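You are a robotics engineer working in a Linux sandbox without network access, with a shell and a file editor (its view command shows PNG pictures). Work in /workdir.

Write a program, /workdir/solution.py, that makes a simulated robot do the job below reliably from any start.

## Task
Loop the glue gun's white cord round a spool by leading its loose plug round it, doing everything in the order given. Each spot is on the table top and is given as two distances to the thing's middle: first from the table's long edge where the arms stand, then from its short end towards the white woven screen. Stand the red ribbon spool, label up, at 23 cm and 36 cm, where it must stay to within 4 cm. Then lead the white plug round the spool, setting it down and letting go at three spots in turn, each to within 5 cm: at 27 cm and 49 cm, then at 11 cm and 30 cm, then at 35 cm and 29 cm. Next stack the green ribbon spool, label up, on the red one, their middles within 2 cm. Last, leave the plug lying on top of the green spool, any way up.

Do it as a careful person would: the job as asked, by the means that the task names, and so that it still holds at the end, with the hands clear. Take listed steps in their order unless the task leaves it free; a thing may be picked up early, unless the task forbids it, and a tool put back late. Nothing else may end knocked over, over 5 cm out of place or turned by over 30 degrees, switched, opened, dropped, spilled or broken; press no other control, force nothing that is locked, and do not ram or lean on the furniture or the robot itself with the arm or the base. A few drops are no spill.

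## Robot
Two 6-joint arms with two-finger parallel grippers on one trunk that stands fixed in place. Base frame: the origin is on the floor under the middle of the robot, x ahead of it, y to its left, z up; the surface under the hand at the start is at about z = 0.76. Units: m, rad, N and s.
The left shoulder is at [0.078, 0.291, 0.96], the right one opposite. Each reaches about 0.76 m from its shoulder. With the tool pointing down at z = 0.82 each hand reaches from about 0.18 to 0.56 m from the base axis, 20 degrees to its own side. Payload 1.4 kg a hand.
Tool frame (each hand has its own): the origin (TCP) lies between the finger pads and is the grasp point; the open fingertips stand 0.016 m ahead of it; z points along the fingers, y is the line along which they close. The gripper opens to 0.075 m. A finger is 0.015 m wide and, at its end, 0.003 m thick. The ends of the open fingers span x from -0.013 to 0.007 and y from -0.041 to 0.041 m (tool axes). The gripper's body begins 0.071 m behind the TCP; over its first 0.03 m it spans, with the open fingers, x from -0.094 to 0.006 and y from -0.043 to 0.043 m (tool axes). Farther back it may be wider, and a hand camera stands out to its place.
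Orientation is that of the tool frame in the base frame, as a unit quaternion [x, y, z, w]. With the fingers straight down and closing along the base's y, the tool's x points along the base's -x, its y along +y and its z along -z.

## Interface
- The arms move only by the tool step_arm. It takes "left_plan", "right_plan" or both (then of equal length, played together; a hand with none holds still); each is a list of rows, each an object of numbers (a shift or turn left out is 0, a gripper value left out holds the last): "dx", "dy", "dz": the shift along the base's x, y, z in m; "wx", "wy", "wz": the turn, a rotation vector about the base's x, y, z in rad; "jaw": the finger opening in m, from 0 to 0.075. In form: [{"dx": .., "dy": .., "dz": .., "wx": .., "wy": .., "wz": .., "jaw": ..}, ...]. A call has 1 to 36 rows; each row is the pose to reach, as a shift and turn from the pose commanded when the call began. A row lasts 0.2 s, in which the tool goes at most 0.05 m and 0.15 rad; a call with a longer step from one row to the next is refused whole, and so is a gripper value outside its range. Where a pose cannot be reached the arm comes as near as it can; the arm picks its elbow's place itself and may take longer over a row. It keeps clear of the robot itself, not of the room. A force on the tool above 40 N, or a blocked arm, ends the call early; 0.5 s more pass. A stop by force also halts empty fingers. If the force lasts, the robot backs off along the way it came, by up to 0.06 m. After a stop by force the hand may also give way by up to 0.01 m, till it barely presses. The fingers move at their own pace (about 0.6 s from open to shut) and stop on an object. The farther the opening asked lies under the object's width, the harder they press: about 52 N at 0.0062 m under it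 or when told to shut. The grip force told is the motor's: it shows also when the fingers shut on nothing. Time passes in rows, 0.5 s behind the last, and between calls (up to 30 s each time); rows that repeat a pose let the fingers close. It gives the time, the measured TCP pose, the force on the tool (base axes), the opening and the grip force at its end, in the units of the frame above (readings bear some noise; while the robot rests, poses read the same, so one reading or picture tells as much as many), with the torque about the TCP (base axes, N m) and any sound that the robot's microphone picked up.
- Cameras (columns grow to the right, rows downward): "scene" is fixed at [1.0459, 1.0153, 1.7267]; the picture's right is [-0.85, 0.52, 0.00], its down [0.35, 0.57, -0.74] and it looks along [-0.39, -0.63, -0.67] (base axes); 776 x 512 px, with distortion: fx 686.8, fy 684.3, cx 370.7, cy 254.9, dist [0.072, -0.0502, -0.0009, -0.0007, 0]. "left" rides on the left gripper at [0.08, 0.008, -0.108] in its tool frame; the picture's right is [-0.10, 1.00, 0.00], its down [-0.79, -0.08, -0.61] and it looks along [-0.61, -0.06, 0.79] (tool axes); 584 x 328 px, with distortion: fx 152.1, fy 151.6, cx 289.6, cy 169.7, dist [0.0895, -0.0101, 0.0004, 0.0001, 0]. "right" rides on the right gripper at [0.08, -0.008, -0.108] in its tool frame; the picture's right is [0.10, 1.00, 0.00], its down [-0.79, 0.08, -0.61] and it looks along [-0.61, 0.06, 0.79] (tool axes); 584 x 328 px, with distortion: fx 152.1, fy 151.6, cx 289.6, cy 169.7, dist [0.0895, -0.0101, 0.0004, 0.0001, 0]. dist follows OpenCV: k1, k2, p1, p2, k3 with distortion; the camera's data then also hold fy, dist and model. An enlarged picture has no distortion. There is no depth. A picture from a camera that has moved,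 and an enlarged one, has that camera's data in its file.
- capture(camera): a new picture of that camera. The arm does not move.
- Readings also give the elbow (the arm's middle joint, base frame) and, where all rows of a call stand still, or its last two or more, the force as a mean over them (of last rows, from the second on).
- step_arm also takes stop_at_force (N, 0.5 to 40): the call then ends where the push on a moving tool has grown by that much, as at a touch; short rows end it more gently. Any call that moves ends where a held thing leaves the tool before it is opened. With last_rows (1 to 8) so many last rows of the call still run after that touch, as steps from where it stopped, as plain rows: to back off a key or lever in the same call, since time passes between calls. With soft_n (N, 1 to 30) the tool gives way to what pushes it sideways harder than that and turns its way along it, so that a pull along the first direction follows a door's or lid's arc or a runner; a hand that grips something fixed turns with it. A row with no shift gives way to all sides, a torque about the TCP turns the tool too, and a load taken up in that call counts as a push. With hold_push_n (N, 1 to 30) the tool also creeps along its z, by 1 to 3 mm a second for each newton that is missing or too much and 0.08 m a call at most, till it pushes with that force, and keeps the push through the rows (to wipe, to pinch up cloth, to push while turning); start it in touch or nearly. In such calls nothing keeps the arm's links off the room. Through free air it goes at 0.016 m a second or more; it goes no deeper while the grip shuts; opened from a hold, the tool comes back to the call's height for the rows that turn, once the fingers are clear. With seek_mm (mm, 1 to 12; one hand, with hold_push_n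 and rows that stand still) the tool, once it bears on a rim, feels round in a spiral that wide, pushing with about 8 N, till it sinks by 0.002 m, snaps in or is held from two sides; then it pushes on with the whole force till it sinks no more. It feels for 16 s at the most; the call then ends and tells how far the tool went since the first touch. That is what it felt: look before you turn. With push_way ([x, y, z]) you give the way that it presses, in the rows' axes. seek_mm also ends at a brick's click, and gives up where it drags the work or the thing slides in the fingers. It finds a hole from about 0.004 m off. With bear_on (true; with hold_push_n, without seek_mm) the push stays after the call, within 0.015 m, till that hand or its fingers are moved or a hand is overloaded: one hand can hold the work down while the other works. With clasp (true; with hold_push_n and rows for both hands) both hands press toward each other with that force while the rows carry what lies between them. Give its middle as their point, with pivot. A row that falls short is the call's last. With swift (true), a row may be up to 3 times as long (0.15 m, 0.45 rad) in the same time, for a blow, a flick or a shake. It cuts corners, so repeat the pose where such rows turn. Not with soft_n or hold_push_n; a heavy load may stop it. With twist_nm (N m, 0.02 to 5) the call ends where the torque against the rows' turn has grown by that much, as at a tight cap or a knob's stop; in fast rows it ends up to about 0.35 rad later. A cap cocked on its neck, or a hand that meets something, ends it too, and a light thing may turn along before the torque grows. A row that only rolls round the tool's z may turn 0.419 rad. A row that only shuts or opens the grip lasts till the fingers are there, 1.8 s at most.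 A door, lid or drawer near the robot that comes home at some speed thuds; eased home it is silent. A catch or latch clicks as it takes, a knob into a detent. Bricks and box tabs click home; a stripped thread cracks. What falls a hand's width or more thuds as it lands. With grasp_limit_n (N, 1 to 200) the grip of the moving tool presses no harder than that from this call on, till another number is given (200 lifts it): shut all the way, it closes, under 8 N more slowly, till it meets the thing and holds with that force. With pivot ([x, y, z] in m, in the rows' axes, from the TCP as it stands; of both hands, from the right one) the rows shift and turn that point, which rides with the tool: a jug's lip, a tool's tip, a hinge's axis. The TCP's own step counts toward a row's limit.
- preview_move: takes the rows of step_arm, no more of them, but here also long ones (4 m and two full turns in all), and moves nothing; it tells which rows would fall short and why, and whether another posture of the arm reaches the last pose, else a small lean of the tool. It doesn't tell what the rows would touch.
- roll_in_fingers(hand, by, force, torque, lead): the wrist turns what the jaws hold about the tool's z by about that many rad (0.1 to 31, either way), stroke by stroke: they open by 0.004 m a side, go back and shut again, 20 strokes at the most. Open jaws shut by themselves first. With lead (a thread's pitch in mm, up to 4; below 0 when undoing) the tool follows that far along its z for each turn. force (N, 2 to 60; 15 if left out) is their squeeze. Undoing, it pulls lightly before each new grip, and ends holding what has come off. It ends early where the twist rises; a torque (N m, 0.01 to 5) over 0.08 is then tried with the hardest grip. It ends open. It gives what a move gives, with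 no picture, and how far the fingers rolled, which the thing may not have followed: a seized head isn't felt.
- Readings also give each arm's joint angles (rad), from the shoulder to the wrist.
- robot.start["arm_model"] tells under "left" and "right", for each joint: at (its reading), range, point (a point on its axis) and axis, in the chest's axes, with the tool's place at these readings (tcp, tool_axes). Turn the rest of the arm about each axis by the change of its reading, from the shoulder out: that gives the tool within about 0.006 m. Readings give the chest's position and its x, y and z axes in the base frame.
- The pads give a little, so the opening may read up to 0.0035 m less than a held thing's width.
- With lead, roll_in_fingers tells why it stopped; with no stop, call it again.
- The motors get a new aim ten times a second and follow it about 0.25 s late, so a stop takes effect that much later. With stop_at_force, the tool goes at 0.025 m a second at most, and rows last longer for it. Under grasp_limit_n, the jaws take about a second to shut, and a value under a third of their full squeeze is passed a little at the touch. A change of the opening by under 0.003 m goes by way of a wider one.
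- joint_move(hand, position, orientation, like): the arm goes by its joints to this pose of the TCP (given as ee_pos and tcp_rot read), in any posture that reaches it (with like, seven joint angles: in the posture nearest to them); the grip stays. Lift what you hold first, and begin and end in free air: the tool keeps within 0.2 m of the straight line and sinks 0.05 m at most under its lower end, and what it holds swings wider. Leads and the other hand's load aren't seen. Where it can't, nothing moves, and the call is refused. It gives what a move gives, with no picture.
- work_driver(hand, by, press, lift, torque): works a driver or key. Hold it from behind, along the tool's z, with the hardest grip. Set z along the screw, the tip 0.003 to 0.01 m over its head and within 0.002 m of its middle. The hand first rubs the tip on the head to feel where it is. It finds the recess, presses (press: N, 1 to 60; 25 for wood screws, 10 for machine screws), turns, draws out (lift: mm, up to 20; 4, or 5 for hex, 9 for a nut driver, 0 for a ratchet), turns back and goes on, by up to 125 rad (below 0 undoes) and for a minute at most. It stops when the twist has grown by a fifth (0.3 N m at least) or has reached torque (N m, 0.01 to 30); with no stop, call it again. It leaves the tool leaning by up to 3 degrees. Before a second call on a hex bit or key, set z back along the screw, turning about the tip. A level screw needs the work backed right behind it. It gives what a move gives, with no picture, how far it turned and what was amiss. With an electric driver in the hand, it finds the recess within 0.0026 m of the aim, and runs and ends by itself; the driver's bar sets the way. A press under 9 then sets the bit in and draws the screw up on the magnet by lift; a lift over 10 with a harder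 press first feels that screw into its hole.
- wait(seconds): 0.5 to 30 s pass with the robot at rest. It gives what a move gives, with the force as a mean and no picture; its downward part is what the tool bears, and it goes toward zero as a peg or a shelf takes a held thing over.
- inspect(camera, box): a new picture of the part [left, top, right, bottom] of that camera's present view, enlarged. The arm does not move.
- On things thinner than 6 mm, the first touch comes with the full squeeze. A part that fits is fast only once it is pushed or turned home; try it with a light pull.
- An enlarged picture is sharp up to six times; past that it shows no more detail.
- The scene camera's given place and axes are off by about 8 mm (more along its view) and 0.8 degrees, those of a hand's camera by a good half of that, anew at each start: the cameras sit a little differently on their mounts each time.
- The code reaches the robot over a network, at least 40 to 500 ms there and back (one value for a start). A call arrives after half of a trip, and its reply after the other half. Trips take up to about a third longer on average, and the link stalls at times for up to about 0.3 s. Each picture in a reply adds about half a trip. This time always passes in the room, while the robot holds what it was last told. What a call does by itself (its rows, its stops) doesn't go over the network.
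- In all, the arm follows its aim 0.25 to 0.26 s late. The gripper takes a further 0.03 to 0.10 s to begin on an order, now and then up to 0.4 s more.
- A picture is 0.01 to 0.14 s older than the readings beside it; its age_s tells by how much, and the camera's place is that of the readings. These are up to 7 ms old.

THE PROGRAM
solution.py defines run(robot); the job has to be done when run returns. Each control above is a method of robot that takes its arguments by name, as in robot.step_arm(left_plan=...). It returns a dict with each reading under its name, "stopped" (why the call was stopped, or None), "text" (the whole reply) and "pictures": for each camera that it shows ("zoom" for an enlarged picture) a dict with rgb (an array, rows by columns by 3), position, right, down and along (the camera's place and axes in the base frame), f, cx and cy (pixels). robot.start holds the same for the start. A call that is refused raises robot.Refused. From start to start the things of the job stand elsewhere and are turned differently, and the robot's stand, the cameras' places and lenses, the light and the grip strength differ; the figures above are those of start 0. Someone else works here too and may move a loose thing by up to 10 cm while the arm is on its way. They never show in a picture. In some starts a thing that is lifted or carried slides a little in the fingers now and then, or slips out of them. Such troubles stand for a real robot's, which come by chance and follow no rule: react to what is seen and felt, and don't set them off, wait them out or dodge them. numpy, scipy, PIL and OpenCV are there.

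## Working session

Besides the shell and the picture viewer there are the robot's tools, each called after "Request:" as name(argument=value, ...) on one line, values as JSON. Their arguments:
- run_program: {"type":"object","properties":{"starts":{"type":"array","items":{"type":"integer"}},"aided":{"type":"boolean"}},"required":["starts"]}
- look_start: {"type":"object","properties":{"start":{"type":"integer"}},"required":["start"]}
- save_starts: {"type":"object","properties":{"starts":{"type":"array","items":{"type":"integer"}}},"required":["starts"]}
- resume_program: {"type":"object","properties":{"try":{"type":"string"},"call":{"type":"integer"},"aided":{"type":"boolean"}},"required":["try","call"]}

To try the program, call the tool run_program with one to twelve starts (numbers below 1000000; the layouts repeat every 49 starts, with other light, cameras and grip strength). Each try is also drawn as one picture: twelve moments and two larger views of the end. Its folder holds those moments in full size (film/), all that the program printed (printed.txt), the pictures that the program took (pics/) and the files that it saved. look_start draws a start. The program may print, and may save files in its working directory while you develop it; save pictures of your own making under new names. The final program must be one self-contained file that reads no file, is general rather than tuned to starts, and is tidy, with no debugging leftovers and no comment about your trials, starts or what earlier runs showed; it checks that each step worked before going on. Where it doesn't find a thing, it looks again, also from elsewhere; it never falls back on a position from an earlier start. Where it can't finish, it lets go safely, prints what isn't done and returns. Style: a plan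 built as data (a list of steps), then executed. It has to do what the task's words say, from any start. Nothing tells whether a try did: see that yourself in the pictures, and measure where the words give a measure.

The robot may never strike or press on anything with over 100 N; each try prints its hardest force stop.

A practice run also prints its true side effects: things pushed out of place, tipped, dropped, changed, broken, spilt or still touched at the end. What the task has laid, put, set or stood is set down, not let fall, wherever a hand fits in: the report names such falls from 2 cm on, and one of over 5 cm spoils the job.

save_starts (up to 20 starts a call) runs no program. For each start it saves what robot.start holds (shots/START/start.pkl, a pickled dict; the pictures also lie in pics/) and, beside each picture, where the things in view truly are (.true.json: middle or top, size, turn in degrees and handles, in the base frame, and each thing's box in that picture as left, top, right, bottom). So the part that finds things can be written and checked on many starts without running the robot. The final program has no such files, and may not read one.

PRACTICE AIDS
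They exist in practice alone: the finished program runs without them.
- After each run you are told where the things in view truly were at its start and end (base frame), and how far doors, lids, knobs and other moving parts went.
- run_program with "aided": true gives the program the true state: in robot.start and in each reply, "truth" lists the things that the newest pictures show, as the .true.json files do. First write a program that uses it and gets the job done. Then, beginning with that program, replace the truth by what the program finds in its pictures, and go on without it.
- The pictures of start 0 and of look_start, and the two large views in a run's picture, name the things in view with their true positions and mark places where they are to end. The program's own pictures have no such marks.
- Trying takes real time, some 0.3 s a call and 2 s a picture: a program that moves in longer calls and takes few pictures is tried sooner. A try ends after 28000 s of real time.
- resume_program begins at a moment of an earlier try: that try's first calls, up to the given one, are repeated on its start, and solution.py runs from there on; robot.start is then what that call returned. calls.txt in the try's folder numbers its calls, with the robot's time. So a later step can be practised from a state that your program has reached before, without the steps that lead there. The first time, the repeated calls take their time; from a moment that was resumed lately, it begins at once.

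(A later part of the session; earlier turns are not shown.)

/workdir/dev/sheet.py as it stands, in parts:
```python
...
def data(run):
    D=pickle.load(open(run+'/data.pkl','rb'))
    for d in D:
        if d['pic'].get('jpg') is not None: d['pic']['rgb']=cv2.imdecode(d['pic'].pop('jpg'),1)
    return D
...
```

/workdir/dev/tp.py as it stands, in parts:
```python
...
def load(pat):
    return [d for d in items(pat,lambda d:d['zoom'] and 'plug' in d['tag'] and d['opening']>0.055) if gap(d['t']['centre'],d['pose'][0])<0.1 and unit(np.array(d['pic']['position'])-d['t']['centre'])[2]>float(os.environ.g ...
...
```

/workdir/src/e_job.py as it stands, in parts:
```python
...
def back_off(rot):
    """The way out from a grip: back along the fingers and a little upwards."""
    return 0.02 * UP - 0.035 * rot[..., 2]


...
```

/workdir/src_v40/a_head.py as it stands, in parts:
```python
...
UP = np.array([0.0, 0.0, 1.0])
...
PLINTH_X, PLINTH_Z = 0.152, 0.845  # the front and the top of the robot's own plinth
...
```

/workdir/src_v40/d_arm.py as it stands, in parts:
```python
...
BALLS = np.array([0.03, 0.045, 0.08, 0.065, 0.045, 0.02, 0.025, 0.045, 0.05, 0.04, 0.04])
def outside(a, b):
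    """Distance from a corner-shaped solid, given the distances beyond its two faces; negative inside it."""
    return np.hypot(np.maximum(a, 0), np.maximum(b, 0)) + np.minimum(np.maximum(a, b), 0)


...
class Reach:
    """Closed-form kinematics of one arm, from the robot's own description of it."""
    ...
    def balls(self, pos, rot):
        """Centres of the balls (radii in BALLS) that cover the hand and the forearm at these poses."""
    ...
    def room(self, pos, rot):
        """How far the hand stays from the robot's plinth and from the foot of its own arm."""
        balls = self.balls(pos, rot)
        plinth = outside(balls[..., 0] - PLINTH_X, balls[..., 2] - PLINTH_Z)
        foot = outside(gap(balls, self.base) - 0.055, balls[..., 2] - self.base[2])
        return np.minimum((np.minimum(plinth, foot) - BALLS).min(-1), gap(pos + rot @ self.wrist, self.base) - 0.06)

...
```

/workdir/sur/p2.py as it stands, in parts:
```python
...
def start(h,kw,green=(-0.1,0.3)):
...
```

View /workdir/runs/045_start810111/film.png

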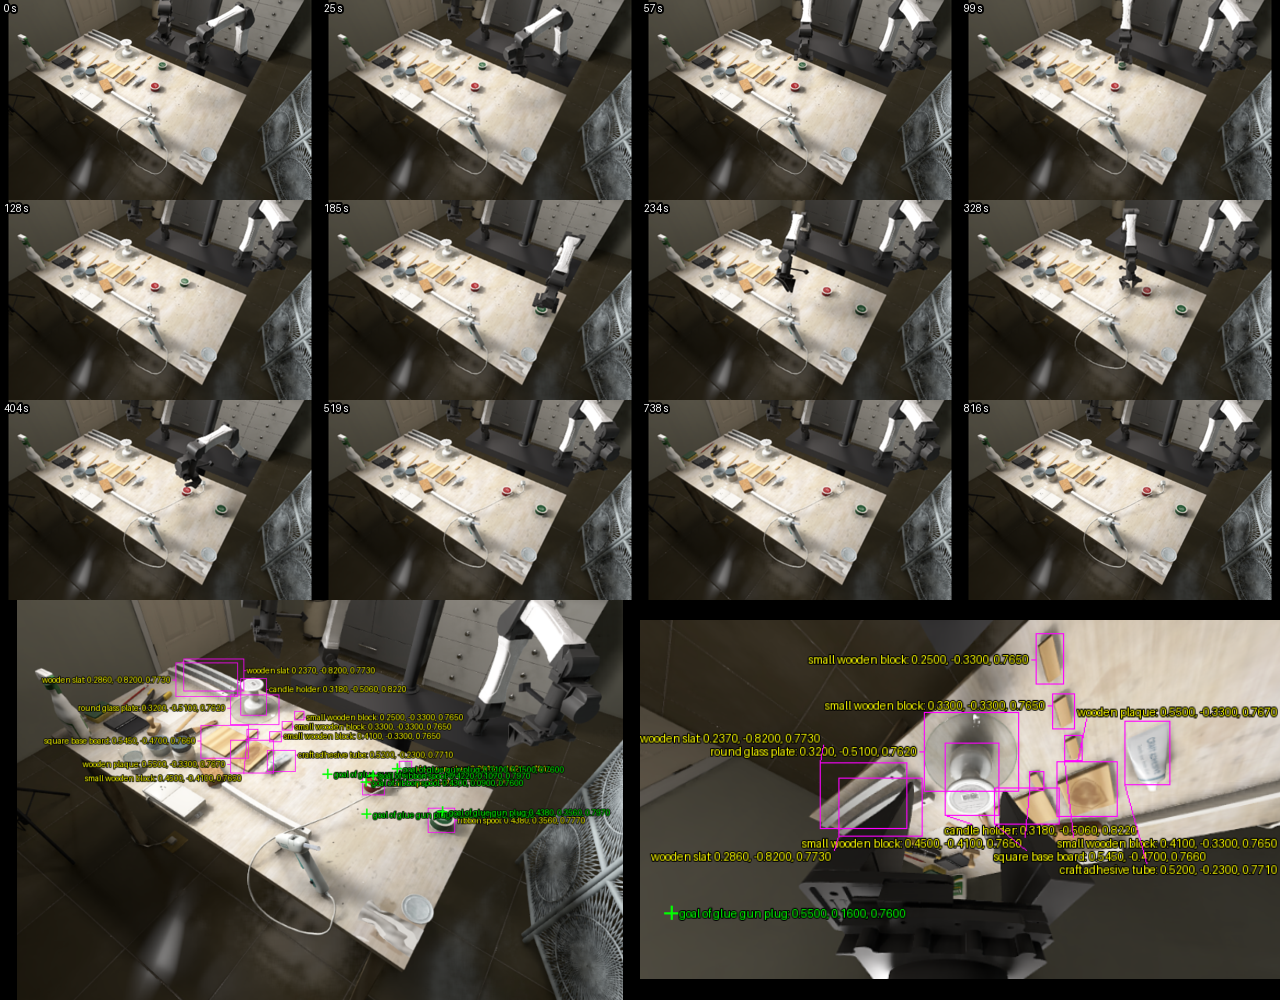

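```bash
cd /workdir && cat > dev/room.py <<'EOF'
import pickle,sys
src=''.join(open(f'/workdir/src/{f}.py').read() for f in ('a_head','b_view','c_plug','d_arm'))
note=lambda *a:None
exec(src); np.set_printoptions(precision=3,suppress=True,linewidth=150)
S=pickle.load(open('/workdir/shots/43/start.pkl','rb'))
R=Reach(S['arm_model']['right'],np.array(S['chest position']))
D=pickle.load(open('/workdir/runs/045_start810111/data.pkl','rb'))
for i in (52,54):
    pos,rot=D[i]['pose']
    for d in (np.zeros(3),-0.003*UP,0.25*1.7*back_off(rot),1.7*back_off(rot),0.04*UP):
        b=R.balls(pos+d,rot); print(i,d,R.room(pos+d,rot),outside(b[:,0]-PLINTH_X,b[:,2]-PLINTH_Z)-BALLS)
print(R.balls(pos,rot))
EOF
python3 dev/room.py; grep -B3 -A3 "would meet the robot" runs/03[89]*/log.txt runs/04[1-4]*/log.txt | cut -c1-190 | head -70
```

```text
runs/038_start196018/log.txt- [-5.7926 -1.7031  1.6903]
runs/038_start196018/log.txt- [-5.2536 -1.661   0.9823]]
runs/038_start196018/log.txt-STEP measure the table call 22
runs/038_start196018/log.txt:   TEXT left hand  s the arm can: row 2 (row 2: the arm would meet the robot's body; short by 0.009 m and 0.0 rad)
runs/038_start196018/log.txt-corner [0.1667 0.4679 0.76  ] -3.1474
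runs/038_start196018/log.txt-goal error [-0.3  0.6  0. ]
runs/038_start196018/log.txt-STEP find the spools and the plug call 33
--
runs/039_start700024/log.txt- [-1.2799 -5.7142 -3.3095]
runs/039_start700024/log.txt- [-1.2718 -5.9644 -3.3267]]
runs/039_start700024/log.txt-STEP measure the table call 31
runs/039_start700024/log.txt:   TEXT left hand  s the arm can: row 2 (row 2: the arm would meet the robot's body; short by 0.011 m and 0.0 rad)
runs/039_start700024/log.txt-corner [0.1249 0.3744 0.76  ] 4.9914
runs/039_start700024/log.txt-goal error [ 0.5 -0.4  0. ]
runs/039_start700024/log.txt-STEP find the spools and the plug call 43
--
runs/039_start700031/log.txt-  down -0.0107 -0.0127 r 0.533 [10.5  5.9  4.6  2.2  6.8  2.5  3.8  0.8  0.5]
runs/039_start700031/log.txt-   HELD [-12.8   6.5   1.5] 0.039
runs/039_start700031/log.txt-s2.h plug [-14.    6.9   1.5] 14.0 87 [-0.8 -0.2  1.7] [ 0.3 28.9  1.7] call 268 t 438.3
runs/039_start700031/log.txt:   TEXT right hand s the arm can: row 5 (row 5: the arm would meet the robot's body; short by 0.009 m and 0.0 rad)
runs/039_start700031/log.txt-   FIND 0.58 [-12.8   7.4   0.3] -1/-1/-100 el67 | [-13.9   7.    1.6] 83.0 90 i 53 call 274
runs/039_start700031/log.txt-     heights -11.0 -13.0 -9.0 miss 0.0074 [0.5826 0.4071]
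runs/039_start700031/log.txt-   PLUG 0.49 [-13.2   6.8   1.6] -1/-2/-98 el66 | [-13.9   7.    1.6] 83.0 90 i 54 call 277
--
runs/039_start700038/log.txt- [ 4.9147 -1.143  -6.2813]
runs/039_start700038/log.txt- [ 4.5866 -0.8962 -6.4579]]
runs/039_start700038/log.txt-STEP measure the table call 22
runs/039_start700038/log.txt:   TEXT left hand  s the arm can: row 2 (row 2: the arm would meet the robot's body; short by 0.009 m and 0.0 rad)
runs/039_start700038/log.txt-corner [0.1769 0.4109 0.76  ] -2.9062
runs/039_start700038/log.txt-goal error [ 0.8 -0.   0. ]
runs/039_start700038/log.txt-STEP find the spools and the plug call 33
--
runs/041_start800066/log.txt-  down 0.0127 -0.0165 r 0.5288 [12.9  8.7  0.   0.2]
runs/041_start800066/log.txt-   HELD [-13.3   7.1   4. ] 0.035
runs/041_start800066/log.txt-s2.h plug [-14.2   6.9   2.1] 45.0 36 [-0.8  1.9  1.7] [ 0.7 26.8  1.7] call 247 t 381.0
runs/041_start800066/log.txt:   TEXT right hand s the arm can: row 1 (row 1: the arm would meet the robot's body; short by 0.013 m and 0.0 rad)
runs/041_start800066/log.txt-   FIND 0.76 [-14.6   6.7   3.3] 37/-20/-23 el66 | [-14.    6.7   2.1] 46.0 31 i 55 call 253
runs/041_start800066/log.txt-     heights 10.0 3.0 -7.0 miss 0.0036 [0.7624 0.4533]
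runs/041_start800066/log.txt-   PLUG 0.61 [-14.3   6.8   3. ] 36/-15/-26 el66 | [-14.    6.7   2.1] 46.0 31 i 56 call 256
--
runs/042_start800017/log.txt-   WAY 3 r [-13.7   7.   14.6] off [0.1 0.4 0.9] 1 0.0337
runs/042_start800017/log.txt-   WAY 4 r [-13.5   6.9   5. ] off [ 0.1 -0.  -0.5] 0 0.0337
runs/042_start800017/log.txt-   INHAND over [0.5 0.5 0.9] 36.0 30 0.0337 i 45
runs/042_start800017/log.txt:   TEXT right hand s the arm can: row 2 (row 2: the arm would meet the robot's body; short by 0.007 m and 0.0 rad)
runs/042_start800017/log.txt:   TEXT right hand s the arm can: row 1 (row 1: the arm would meet the robot's body; short by 0.005 m and 0.0 rad)
runs/042_start800017/log.txt:   TEXT right hand s the arm can: row 1 (row 1: the arm would meet the robot's body; short by 0.004 m and 0.0 rad)
runs/042_start800017/log.txt:   TEXT right hand s the arm can: row 1 (row 1: the arm would meet the robot's body; short by 0.004 m and 0.0 rad)
runs/042_start800017/log.txt:   TEXT right hand s the arm can: row 1 (row 1: the arm would meet the robot's body; short by 0.004 m and 0.0 rad)
runs/042_start800017/log.txt:   TEXT right hand s the arm can: row 1 (row 1: the arm would meet the robot's body; short by 0.003 m and 0.0 rad)
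runs/042_start800017/log.txt-  down 0.0044 -0.0179 r 0.5279 [19.3  7.8  0.   0.1  0.1  4.6  1.3  0.   0.1  4.5  3.7  0.4  0.1]
runs/042_start800017/log.txt-   HELD [-13.2   7.3   3.2] 0.034
runs/042_start800017/log.txt-s2.h plug [-13.3   7.7   2.1] 36.0 29 [-0.7  1.6  1.7] [ 0.7 26.9  1.7] call 210 t 338.2
runs/042_start800017/log.txt:   TEXT right hand s the arm can: row 1 (row 1: the arm would meet the robot's body; short by 0.012 m and 0.0 rad)
runs/042_start800017/log.txt-   FIND 0.73 [-13.5   7.7   2.6] 39/-26/-7 el67 | [-13.2   7.5   2. ] 38.0 23 i 47 call 216
runs/042_start800017/log.txt-     heights 10.0 -3.0 0.0 miss 0.0025 [0.7251 0.5455]
runs/042_start800017/log.txt-   PLUG 0.64 [-13.1   7.6   2.9] 38/-19/-6 el64 | [-13.2   7.5   2. ] 38.0 23 i 48 call 219
--
runs/042_start800066/log.txt-   WAY 3 r [-13.6   7.1  14.5] off [0.1 0.2 1. ] 1 0.0343
runs/042_start800066/log.txt-   WAY 4 r [-13.4   7.    5.2] off [ 0.1 -0.2 -0.7] 0 0.0343
runs/042_start800066/log.txt-   INHAND over [0.3 0.6 0.7] 39.0 33 0.0343 i 46
runs/042_start800066/log.txt:   TEXT right hand s the arm can: row 2 (row 2: the arm would meet the robot's body; short by 0.005 m and 0.0 rad)
runs/042_start800066/log.txt-  down 0.0022 -0.0142 r 0.5294 [14.6  6.6  4.1  4.3  3.7  0.2  0.1]
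runs/042_start800066/log.txt-   HELD [-13.2   7.3   2.9] 0.034
runs/042_start800066/log.txt-s2.h plug [-13.4   7.8   2.1] 39.0 32 [-0.6  2.1  1.7] [ 0.7 26.8  1.7] call 203 t 324.5
runs/042_start800066/log.txt:   TEXT right hand s the arm can: row 1 (row 1: the arm would meet the robot's body; short by 0.012 m and 0.0 rad)
runs/042_start800066/log.txt-   FIND 0.71 [-13.7   7.5   3.2] 35/-20/-17 el65 | [-13.2   7.5   2.1] 40.0 26 i 48 call 209
runs/042_start800066/log.txt-     heights 12.0 1.0 -4.0 miss 0.0035 [0.7056 0.4731]
runs/042_start800066/log.txt-   PLUG 0.59 [-13.2   7.5   3. ] 35/-13/-15 el66 | [-13.2   7.5   2.1] 40.0 26 i 49 call 212
--
runs/042_start800164/log.txt-  down 0.0068 -0.0156 r 0.5294 [10.3  7.1  3.4  0.1  0. ]Traceback (most recent call last):
  File "/workdir/dev/room.py", line 10, in <module>
    for d in (np.zeros(3),-0.003*UP,0.25*1.7*back_off(rot),1.7*back_off(rot),0.04*UP):
                                             ^^^^^^^^
NameError: name 'back_off' is not defined
```

```bash
cd /workdir; ls; wc -l src/*; cat src/d_arm.py
```

```text
build.sh
dev
final.py
pics
runs
shots
solution.py
solution_v30.py
solution_v38.py
solution_v39.py
src
src_v20
src_v24
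src_v26
src_v29
src_v32
src_v33
src_v35
src_v39
src_v40
start0
sur
   63 src/a_head.py
  230 src/b_view.py
  243 src/c_plug.py
  282 src/d_arm.py
  645 src/e_job.py
 1463 total
# ---------------------------------------------------------------- moving

ROW_KEYS = ("dx", "dy", "dz", "wx", "wy", "wz")
HAND_BALLS = np.array([(0, 0, 0), (-0.015, 0, -0.04), (-0.07, 0, -0.08), (-0.015, 0, -0.08), (-0.044, 0, -0.12),
                       (0.04, 0, -0.11), (0.08, 0, -0.108)])
BALLS = np.array([0.03, 0.045, 0.08, 0.065, 0.045, 0.02, 0.025, 0.045, 0.05, 0.04, 0.04])


def outside(a, b):
    """Distance from a corner-shaped solid, given the distances beyond its two faces; negative inside it."""
    return np.hypot(np.maximum(a, 0), np.maximum(b, 0)) + np.minimum(np.maximum(a, b), 0)


def tool_rotation(bearing, pitch, yaw, roll):
    """Tool orientation from the arm's bearing and its wrist angles; all zero is fingers down, camera behind."""
    bearing, pitch, yaw, roll = np.broadcast_arrays(bearing, pitch, yaw, roll)
    lean = Rotation.from_euler("ZYX", np.stack([bearing, -pitch, yaw], -1).reshape(-1, 3)).as_matrix()
    return (lean @ np.diag([-1.0, 1.0, -1.0]) @ turn_z(roll.ravel() * 1.0)).reshape(roll.shape + (3, 3))


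def hand_outline(opening):
    """Points on the outside of the fingers, the gripper's body and the camera, in the tool frame."""
    fingers = [(x, side * (opening / 2 + thick), z) for side in (-1, 1)
               for z, thick, xs in ((0.016, 0.003, (-0.013, 0.007)), (-0.01, 0.007, (-0.025, 0.007)),
                                    (-0.04, 0.016, (-0.05, -0.02, 0.007)), (-0.065, 0.026, (-0.06, -0.03, 0.007)))
               for x in xs]
    body = [(x, y, z) for x, z in ((-0.094, -0.065), (-0.094, -0.1), (-0.085, -0.14), (0.007, -0.071))
            for y in np.linspace(-0.06, 0.06, 5)]
    camera = [np.array([0.08, 0.0, -0.108]) + d for d in np.r_[np.eye(3), -np.eye(3)] * [0.017, 0.025, 0.017]]
    return np.array(fingers + body + camera + [(0.04, 0.0, -0.11)])


def hand_solids(opening):
    """Convex solids that cover the fingers and the gripper's body, in the tool frame."""
    cuts = ((0.017, 0.004, -0.007), (-0.004, 0.008, -0.017), (-0.03, 0.02, -0.035), (-0.052, 0.03, -0.06), (-0.071, 0.03, -0.09))
    solids = [[(x, y, z) for x in (-0.094, 0.008) for y in (-0.062, 0.062) for z in (-0.06, -0.1)]]
    for side in (-1, 1):
        for pair in zip(cuts, cuts[1:]):
            solids.append([(x, side * (opening / 2 + y), z) for z, thick, back in pair
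                           for x in (back, 0.008) for y in (-0.001, thick)])
    return np.array(solids)


class Reach:
    """Closed-form kinematics of one arm, from the robot's own description of it."""

    def __init__(self, model, chest):
        joints = [0, 1, 3, 4, 5, 6]
        points, axes = np.array(model["point"])[joints] + chest, np.array(model["axis"])[joints]
        tcp, rot = np.array(model["tcp"]) + chest, np.array(model["tool_axes"]).T
        wrist = points[5] + axes[5] * ((points[4] - points[5]) @ axes[5])
        self.base = at_height(points[0], points[1, 2])
        self.stand_off = gap(points[1], self.base)
        self.links = np.linalg.norm(np.diff([*points[1:4], wrist], axis=0), axis=1)
        self.wrist = rot.T @ (wrist - tcp)
        ranges = np.array(model["range"])[joints[1:]]
        self.limits = ranges + (self.joints(tcp, rot)[0] - np.array(model["at"])[joints[1:]])[:, None]
        self.limits[3:] = np.diff(ranges[3:]) / 2 * [-1, 1]

    def wrist_angles(self, pos, rot):
        """Bearing, pitch, yaw and roll, as tool_rotation takes them."""
        z, x = rot[..., 2], rot[..., 0]
        out = unit((pos + rot @ self.wrist - self.base) * FLAT)
        pitch = np.arctan2((z * out).sum(-1), -z[..., 2])
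        yaw = np.arcsin(np.clip((z * np.cross(UP, out)).sum(-1), -1, 1))
        back = -out * np.cos(pitch)[..., None] - UP * np.sin(pitch)[..., None]
        roll = np.arctan2((np.cross(back, x) * z).sum(-1), (back * x).sum(-1))
        return np.stack([heading(out), pitch, yaw, roll], -1)

    def joints(self, pos, rot):
        """Shoulder, elbow and the three wrist joints for tool poses, and the span from shoulder to wrist."""
        _, pitch, yaw, roll = np.moveaxis(self.wrist_angles(pos, rot), -1, 0)
        upper, fore, link = self.links
        wrist = pos + rot @ self.wrist
        out = gap(wrist, self.base) - self.stand_off - link * np.sin(pitch)
        rise = wrist[..., 2] - self.base[2] + link * np.cos(pitch)
        span = np.hypot(out, rise)
        bend = np.arccos(np.clip((span ** 2 - upper ** 2 - fore ** 2) / (2 * upper * fore), -1, 1))
        shoulder = np.arctan2(out, rise) - np.arctan2(fore * np.sin(bend), upper + fore * np.cos(bend))
        return np.stack([shoulder, bend, np.pi - pitch - shoulder - bend, yaw, roll], -1), span

    def spare(self, pos, rot):
        """Reach left over at these tool poses; negative where a pose is out of reach or near a joint's end."""
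        q, span = self.joints(pos, rot)
        free = ((q > self.limits[:, 0] + 0.08) & (q < self.limits[:, 1] - 0.08)).all(-1)
        free &= (abs(q[..., 3]) < 0.9) & (span > 0.15)
        return np.where(free, self.links[:2].sum() - span, -1.0)

    def ease(self, pos, rot, spare):
        """These poses, changed as far as the arm's length, its wrist and the robot's body demand."""
        for _ in range(8):
            q, span = self.joints(pos, rot)
            bearing, pitch, yaw, roll = self.wrist_angles(pos, rot).T
            pos = pos + np.outer(np.maximum(0.008 - self.room(pos, rot), 0.0), [0.7, 0.0, 0.3])
            pos = pos - np.maximum(span - self.links[:2].sum() + spare, 0.0)[:, None] * turn_z(bearing)[..., 0]
            pitch = pitch + 0.6 * np.clip(q[:, 2] - self.limits[2, 1] + 0.08, 0.0, 0.3)
            rot = tool_rotation(bearing, pitch, np.clip(yaw, -0.95, 0.95), np.clip(roll, *self.limits[4] * 0.97))
        return pos, rot

    def between(self, pos, rot, step):
        """Poses a row apart on the way from the first of these through the others, turning by the wrist's own angles."""
        places = np.c_[pos, self.wrist_angles(pos, rot)]
        fine = tool_rotation(*np.linspace(places[:-1, 3:], places[1:, 3:], 11).T)
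        turns = 10 * np.arccos(np.clip(((fine[:, 1:] * fine[:, :-1]).sum((2, 3)) - 1) / 2, -1, 1)).max(1)
        counts = np.maximum(np.linalg.norm(np.diff(pos, axis=0), axis=1) / step, turns / 0.14).astype(int) + 1
        way = np.concatenate([np.linspace(a, b, count + 1)[1:] for a, b, count in zip(places, places[1:], counts)])
        return way[:, :3], tool_rotation(*way[:, 3:].T)

    def balls(self, pos, rot):
        """Centres of the balls (radii in BALLS) that cover the hand and the forearm at these poses."""
        shoulder = self.joints(pos, rot)[0][..., :1]
        pitch = self.wrist_angles(pos, rot)[..., 1:2]
        wrist = pos + rot @ self.wrist
        out = unit((wrist - self.base) * FLAT)
        elbow = self.base + self.stand_off * out + self.links[0] * (np.sin(shoulder) * out + np.cos(shoulder) * UP)
        joint = wrist - self.links[2] * (np.sin(pitch) * out - np.cos(pitch) * UP)
        arm = np.stack([wrist, joint, 0.67 * joint + 0.33 * elbow, 0.33 * joint + 0.67 * elbow], -2)
        return np.concatenate([pos[..., None, :] + HAND_BALLS @ np.swapaxes(rot, -1, -2), arm], -2)

    def room(self, pos, rot):
        """How far the hand stays from the robot's plinth and from the foot of its own arm."""
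        balls = self.balls(pos, rot)
        plinth = outside(balls[..., 0] - PLINTH_X, balls[..., 2] - PLINTH_Z)
        foot = outside(gap(balls, self.base) - 0.055, balls[..., 2] - self.base[2])
        return np.minimum((np.minimum(plinth, foot) - BALLS).min(-1), gap(pos + rot @ self.wrist, self.base) - 0.06)

    def facing(self, pos, pitch=0.0, roll=0.0):
        """The orientation that leans the fingers outwards by pitch at this place."""
        rot = tool_rotation(heading(pos - self.base), pitch, 0.0, roll)
        return tool_rotation(heading(pos + rot @ self.wrist - self.base), pitch, 0.0, roll)


class Hand:
    """One arm with its gripper and camera."""

    def __init__(self, link, name):
        start = link.robot.start
        self.link, self.name, self.bias = link, name, np.zeros(3)
        self.reach = Reach(start["arm_model"][name], np.array(start["chest position"]))
        self.aim = self.pose()
        self.lens = View(start["pictures"][name])
        pos, rot = self.aim
        self.mount = rot.T @ (self.lens.position - pos), self.lens.axes @ rot
        self.shifts = []

    def pose(self):
        reading = self.link.reading
        return reading[f"{self.name}_ee_pos"] - self.bias, Rotation.from_quat(reading[f"{self.name}_tcp_rot"]).as_matrix()

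    def correct(self, error):
        """Allow from now on for an error in the places that this hand measures."""
        self.bias, self.reach.base = self.bias + error, self.reach.base - error
        self.aim = self.aim[0] - error, self.aim[1]

    def opening(self):
        return self.link.reading[f"{self.name}_opening"]

    def send(self, rows, **options):
        """Play rows that start from the present aim; False if they were stopped or fell short."""
        reading = self.link.reading = self.link.robot.step_arm(**{f"{self.name}_plan": rows}, **options)
        short = re.search(r"out of reach.*?row (\d+).*?short by ([\d.]+) m and ([\d.]+) rad", reading["text"])
        if short and not reading["stopped"]:
            played = np.array([[row.get(key, 0.0) for key in ROW_KEYS] for row in [{}, *rows[:int(short[1])]]])
            last, step = np.reshape([played[-1], played[-1] - played[-2]], (2, 2, 3))
            missed = np.minimum(np.float64(short.group(2, 3)) / (np.linalg.norm(step, axis=1) + 1e-9), 1.0)
            shift, turn = last - missed[:, None] * step
            self.aim = self.aim[0] + shift, Rotation.from_rotvec(turn).as_matrix() @ self.aim[1]
        elif reading["stopped"] or "out of reach" in reading["text"]:
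            self.aim = self.pose()
        else:
            return True
        return False

    def way(self, poses, step, spare=0.008):
        """Places and orientations a step apart from the present aim through the poses, kept within the arm's means."""
        return self.reach.ease(*self.reach.between(*map(np.array, zip(self.aim, *poses)), step), spare)

    def follow(self, poses, step=0.015, jaw=None, spare=0.008):
        """Move through the poses, or near them; False if the move was stopped or fell short."""
        way = zip(self.aim, *zip(*self.way(poses, step, spare)))
        way = list(zip(*self.reach.between(*map(np.array, way), 0.048)))
        way.append(way[-1])
        while way:
            batch, way = way[:36], way[36:]
            pos, rot = map(np.array, zip(*batch))
            values = np.c_[pos - self.aim[0], Rotation.from_matrix(rot @ self.aim[1].T).as_rotvec()]
            grip = {} if jaw is None else {"jaw": jaw}
            if not self.send([dict(zip(ROW_KEYS, row), **grip) for row in values.tolist()]):
                return False
            self.aim = batch[-1]
        return True

    def error(self, pos, rot):
        now_pos, now_rot = self.pose()
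        return pos - now_pos, Rotation.from_matrix(rot @ now_rot.T)

    def shift(self, by, step=0.01):
        return self.follow([(self.aim[0] + by, self.aim[1])], step, spare=0.003)

    def settle(self, pos, rot, tolerance=(0.003, 0.003, 0.003), tries=4):
        """Correct the aim until the readings agree with the pose, within a tolerance along each tool axis."""
        for attempt in range(tries + 1):
            shift, turn = self.error(pos, rot)
            off = abs(shift @ rot) > tolerance
            if not off.any() and turn.magnitude() < 0.04:
                return True
            aim = self.aim[0] + 0.8 * rot @ (shift @ rot * np.where(off, 1.0, 0.5))
            if attempt == tries or np.linalg.norm(aim - pos) > 0.025:
                return False
            self.follow([(aim, turn.as_matrix() @ self.aim[1])], 0.01, spare=0.003)

    def travel(self, pos, rot, jaw=None):
        """Go to a pose, or near it, by way of the free air over the things on the table."""
        def raised(pos, rot):
            lowest = (pos[:, None] + hand_outline(OPEN) @ np.swapaxes(rot, 1, 2))[..., 2].min(1)
            return pos + np.outer(np.maximum(TRAVEL_Z - lowest, 0.0), UP), rot

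        if gap(self.aim[0], pos) > 0.04 or self.error(pos, rot)[1].magnitude() > 0.3:
            ends = raised(*map(np.array, zip(self.aim, (pos, rot))))
            over = zip(*raised(*self.reach.between(*ends, 0.04)))
            if not self.follow([next(zip(*ends)), *over], 0.046, jaw):
                return False
        return self.follow([(pos, rot)], 0.025, jaw)

    def play(self):
        """How far the joints' friction can hold the hand above its aim: the more, the farther the arm is stretched."""
        return np.interp(gap(self.aim[0], self.reach.base), (0.45, 0.72), (0.0, 0.01))

    def touch_down(self, level, doubt, press=0.008):
        """Lower the hand towards a level until it, or what it holds, bears on something; returns the height of that."""
        self.shift(UP * min(level + doubt - self.pose()[0][2], 0.0), 0.008)
        heights = [np.inf, self.pose()[0][2]]
        seq = [heights[1] - level, heights[1] - self.aim[0][2]]  # DEV
        for _ in range(20):
            self.shift(-0.004 * UP)
            now = self.pose()[0][2]
            seq += [heights[-1] - now]  # DEV
            if now < level - 2 * doubt or (heights[-2] - now < 0.0025 and self.aim[0][2] < now - self.play() - press):
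                break
            heights.append(now)
        note("  down", now - level, self.aim[0][2] - now, "r", gap(self.aim[0], self.reach.base), np.round(np.array(seq) * 1000, 1))
        self.shift(UP * max(now - self.play() - 0.003 - self.aim[0][2], 0.0))
        return now

    def set_jaw(self, opening, force=None):
        return self.send([{"jaw": opening}] * 2, **({"grasp_limit_n": force} if force else {}))

    def look(self, point=None, radius=None):
        """A picture from the hand camera; enlarged round a point if one is given."""
        pos, rot = self.pose()
        if point is None:
            picture = self.link.robot.capture(camera=self.name)["pictures"][self.name]
        else:
            self.lens.position, self.lens.axes = pos + rot @ self.mount[0], self.mount[1] @ rot.T
            picture = self.link.enlarge(self.name, self.lens, point, radius)
            if self.opening() > 0.05:
                shift = camera_shift(View(picture, -self.bias), pos, rot, self.opening())
                if shift is not None:
                    self.shifts.append(shift)
        view = View(picture, rot @ np.median(self.shifts or [np.zeros(3)], axis=0) - self.bias)
        view.hide(pos + hand_solids(self.opening()) @ rot.T)
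        return view


class Link:
    """The robot and its latest readings."""

    def __init__(self, robot):
        self.robot, self.reading = robot, robot.start

    def enlarge(self, camera, lens, point, radius):
        """An enlarged picture of a ball round the point."""
        sight = unit(point - lens.position)
        side = unit(np.cross(sight, lens.axes[1]))
        pixels = lens.project(point + radius * np.array([side, -side, np.cross(sight, side), np.cross(side, sight)]))
        middle, half = pixels.mean(0), np.ptp(pixels, axis=0) / 2
        half = lens.size / 2 * np.clip((2 * half / lens.size).max(), 1 / 6, 0.9)
        middle = np.clip(middle, half, lens.size - half)
        box = np.r_[np.ceil(middle - half), np.floor(middle + half)].astype(int).tolist()
        return self.robot.inspect(camera=camera, box=box)["pictures"]["zoom"]
```

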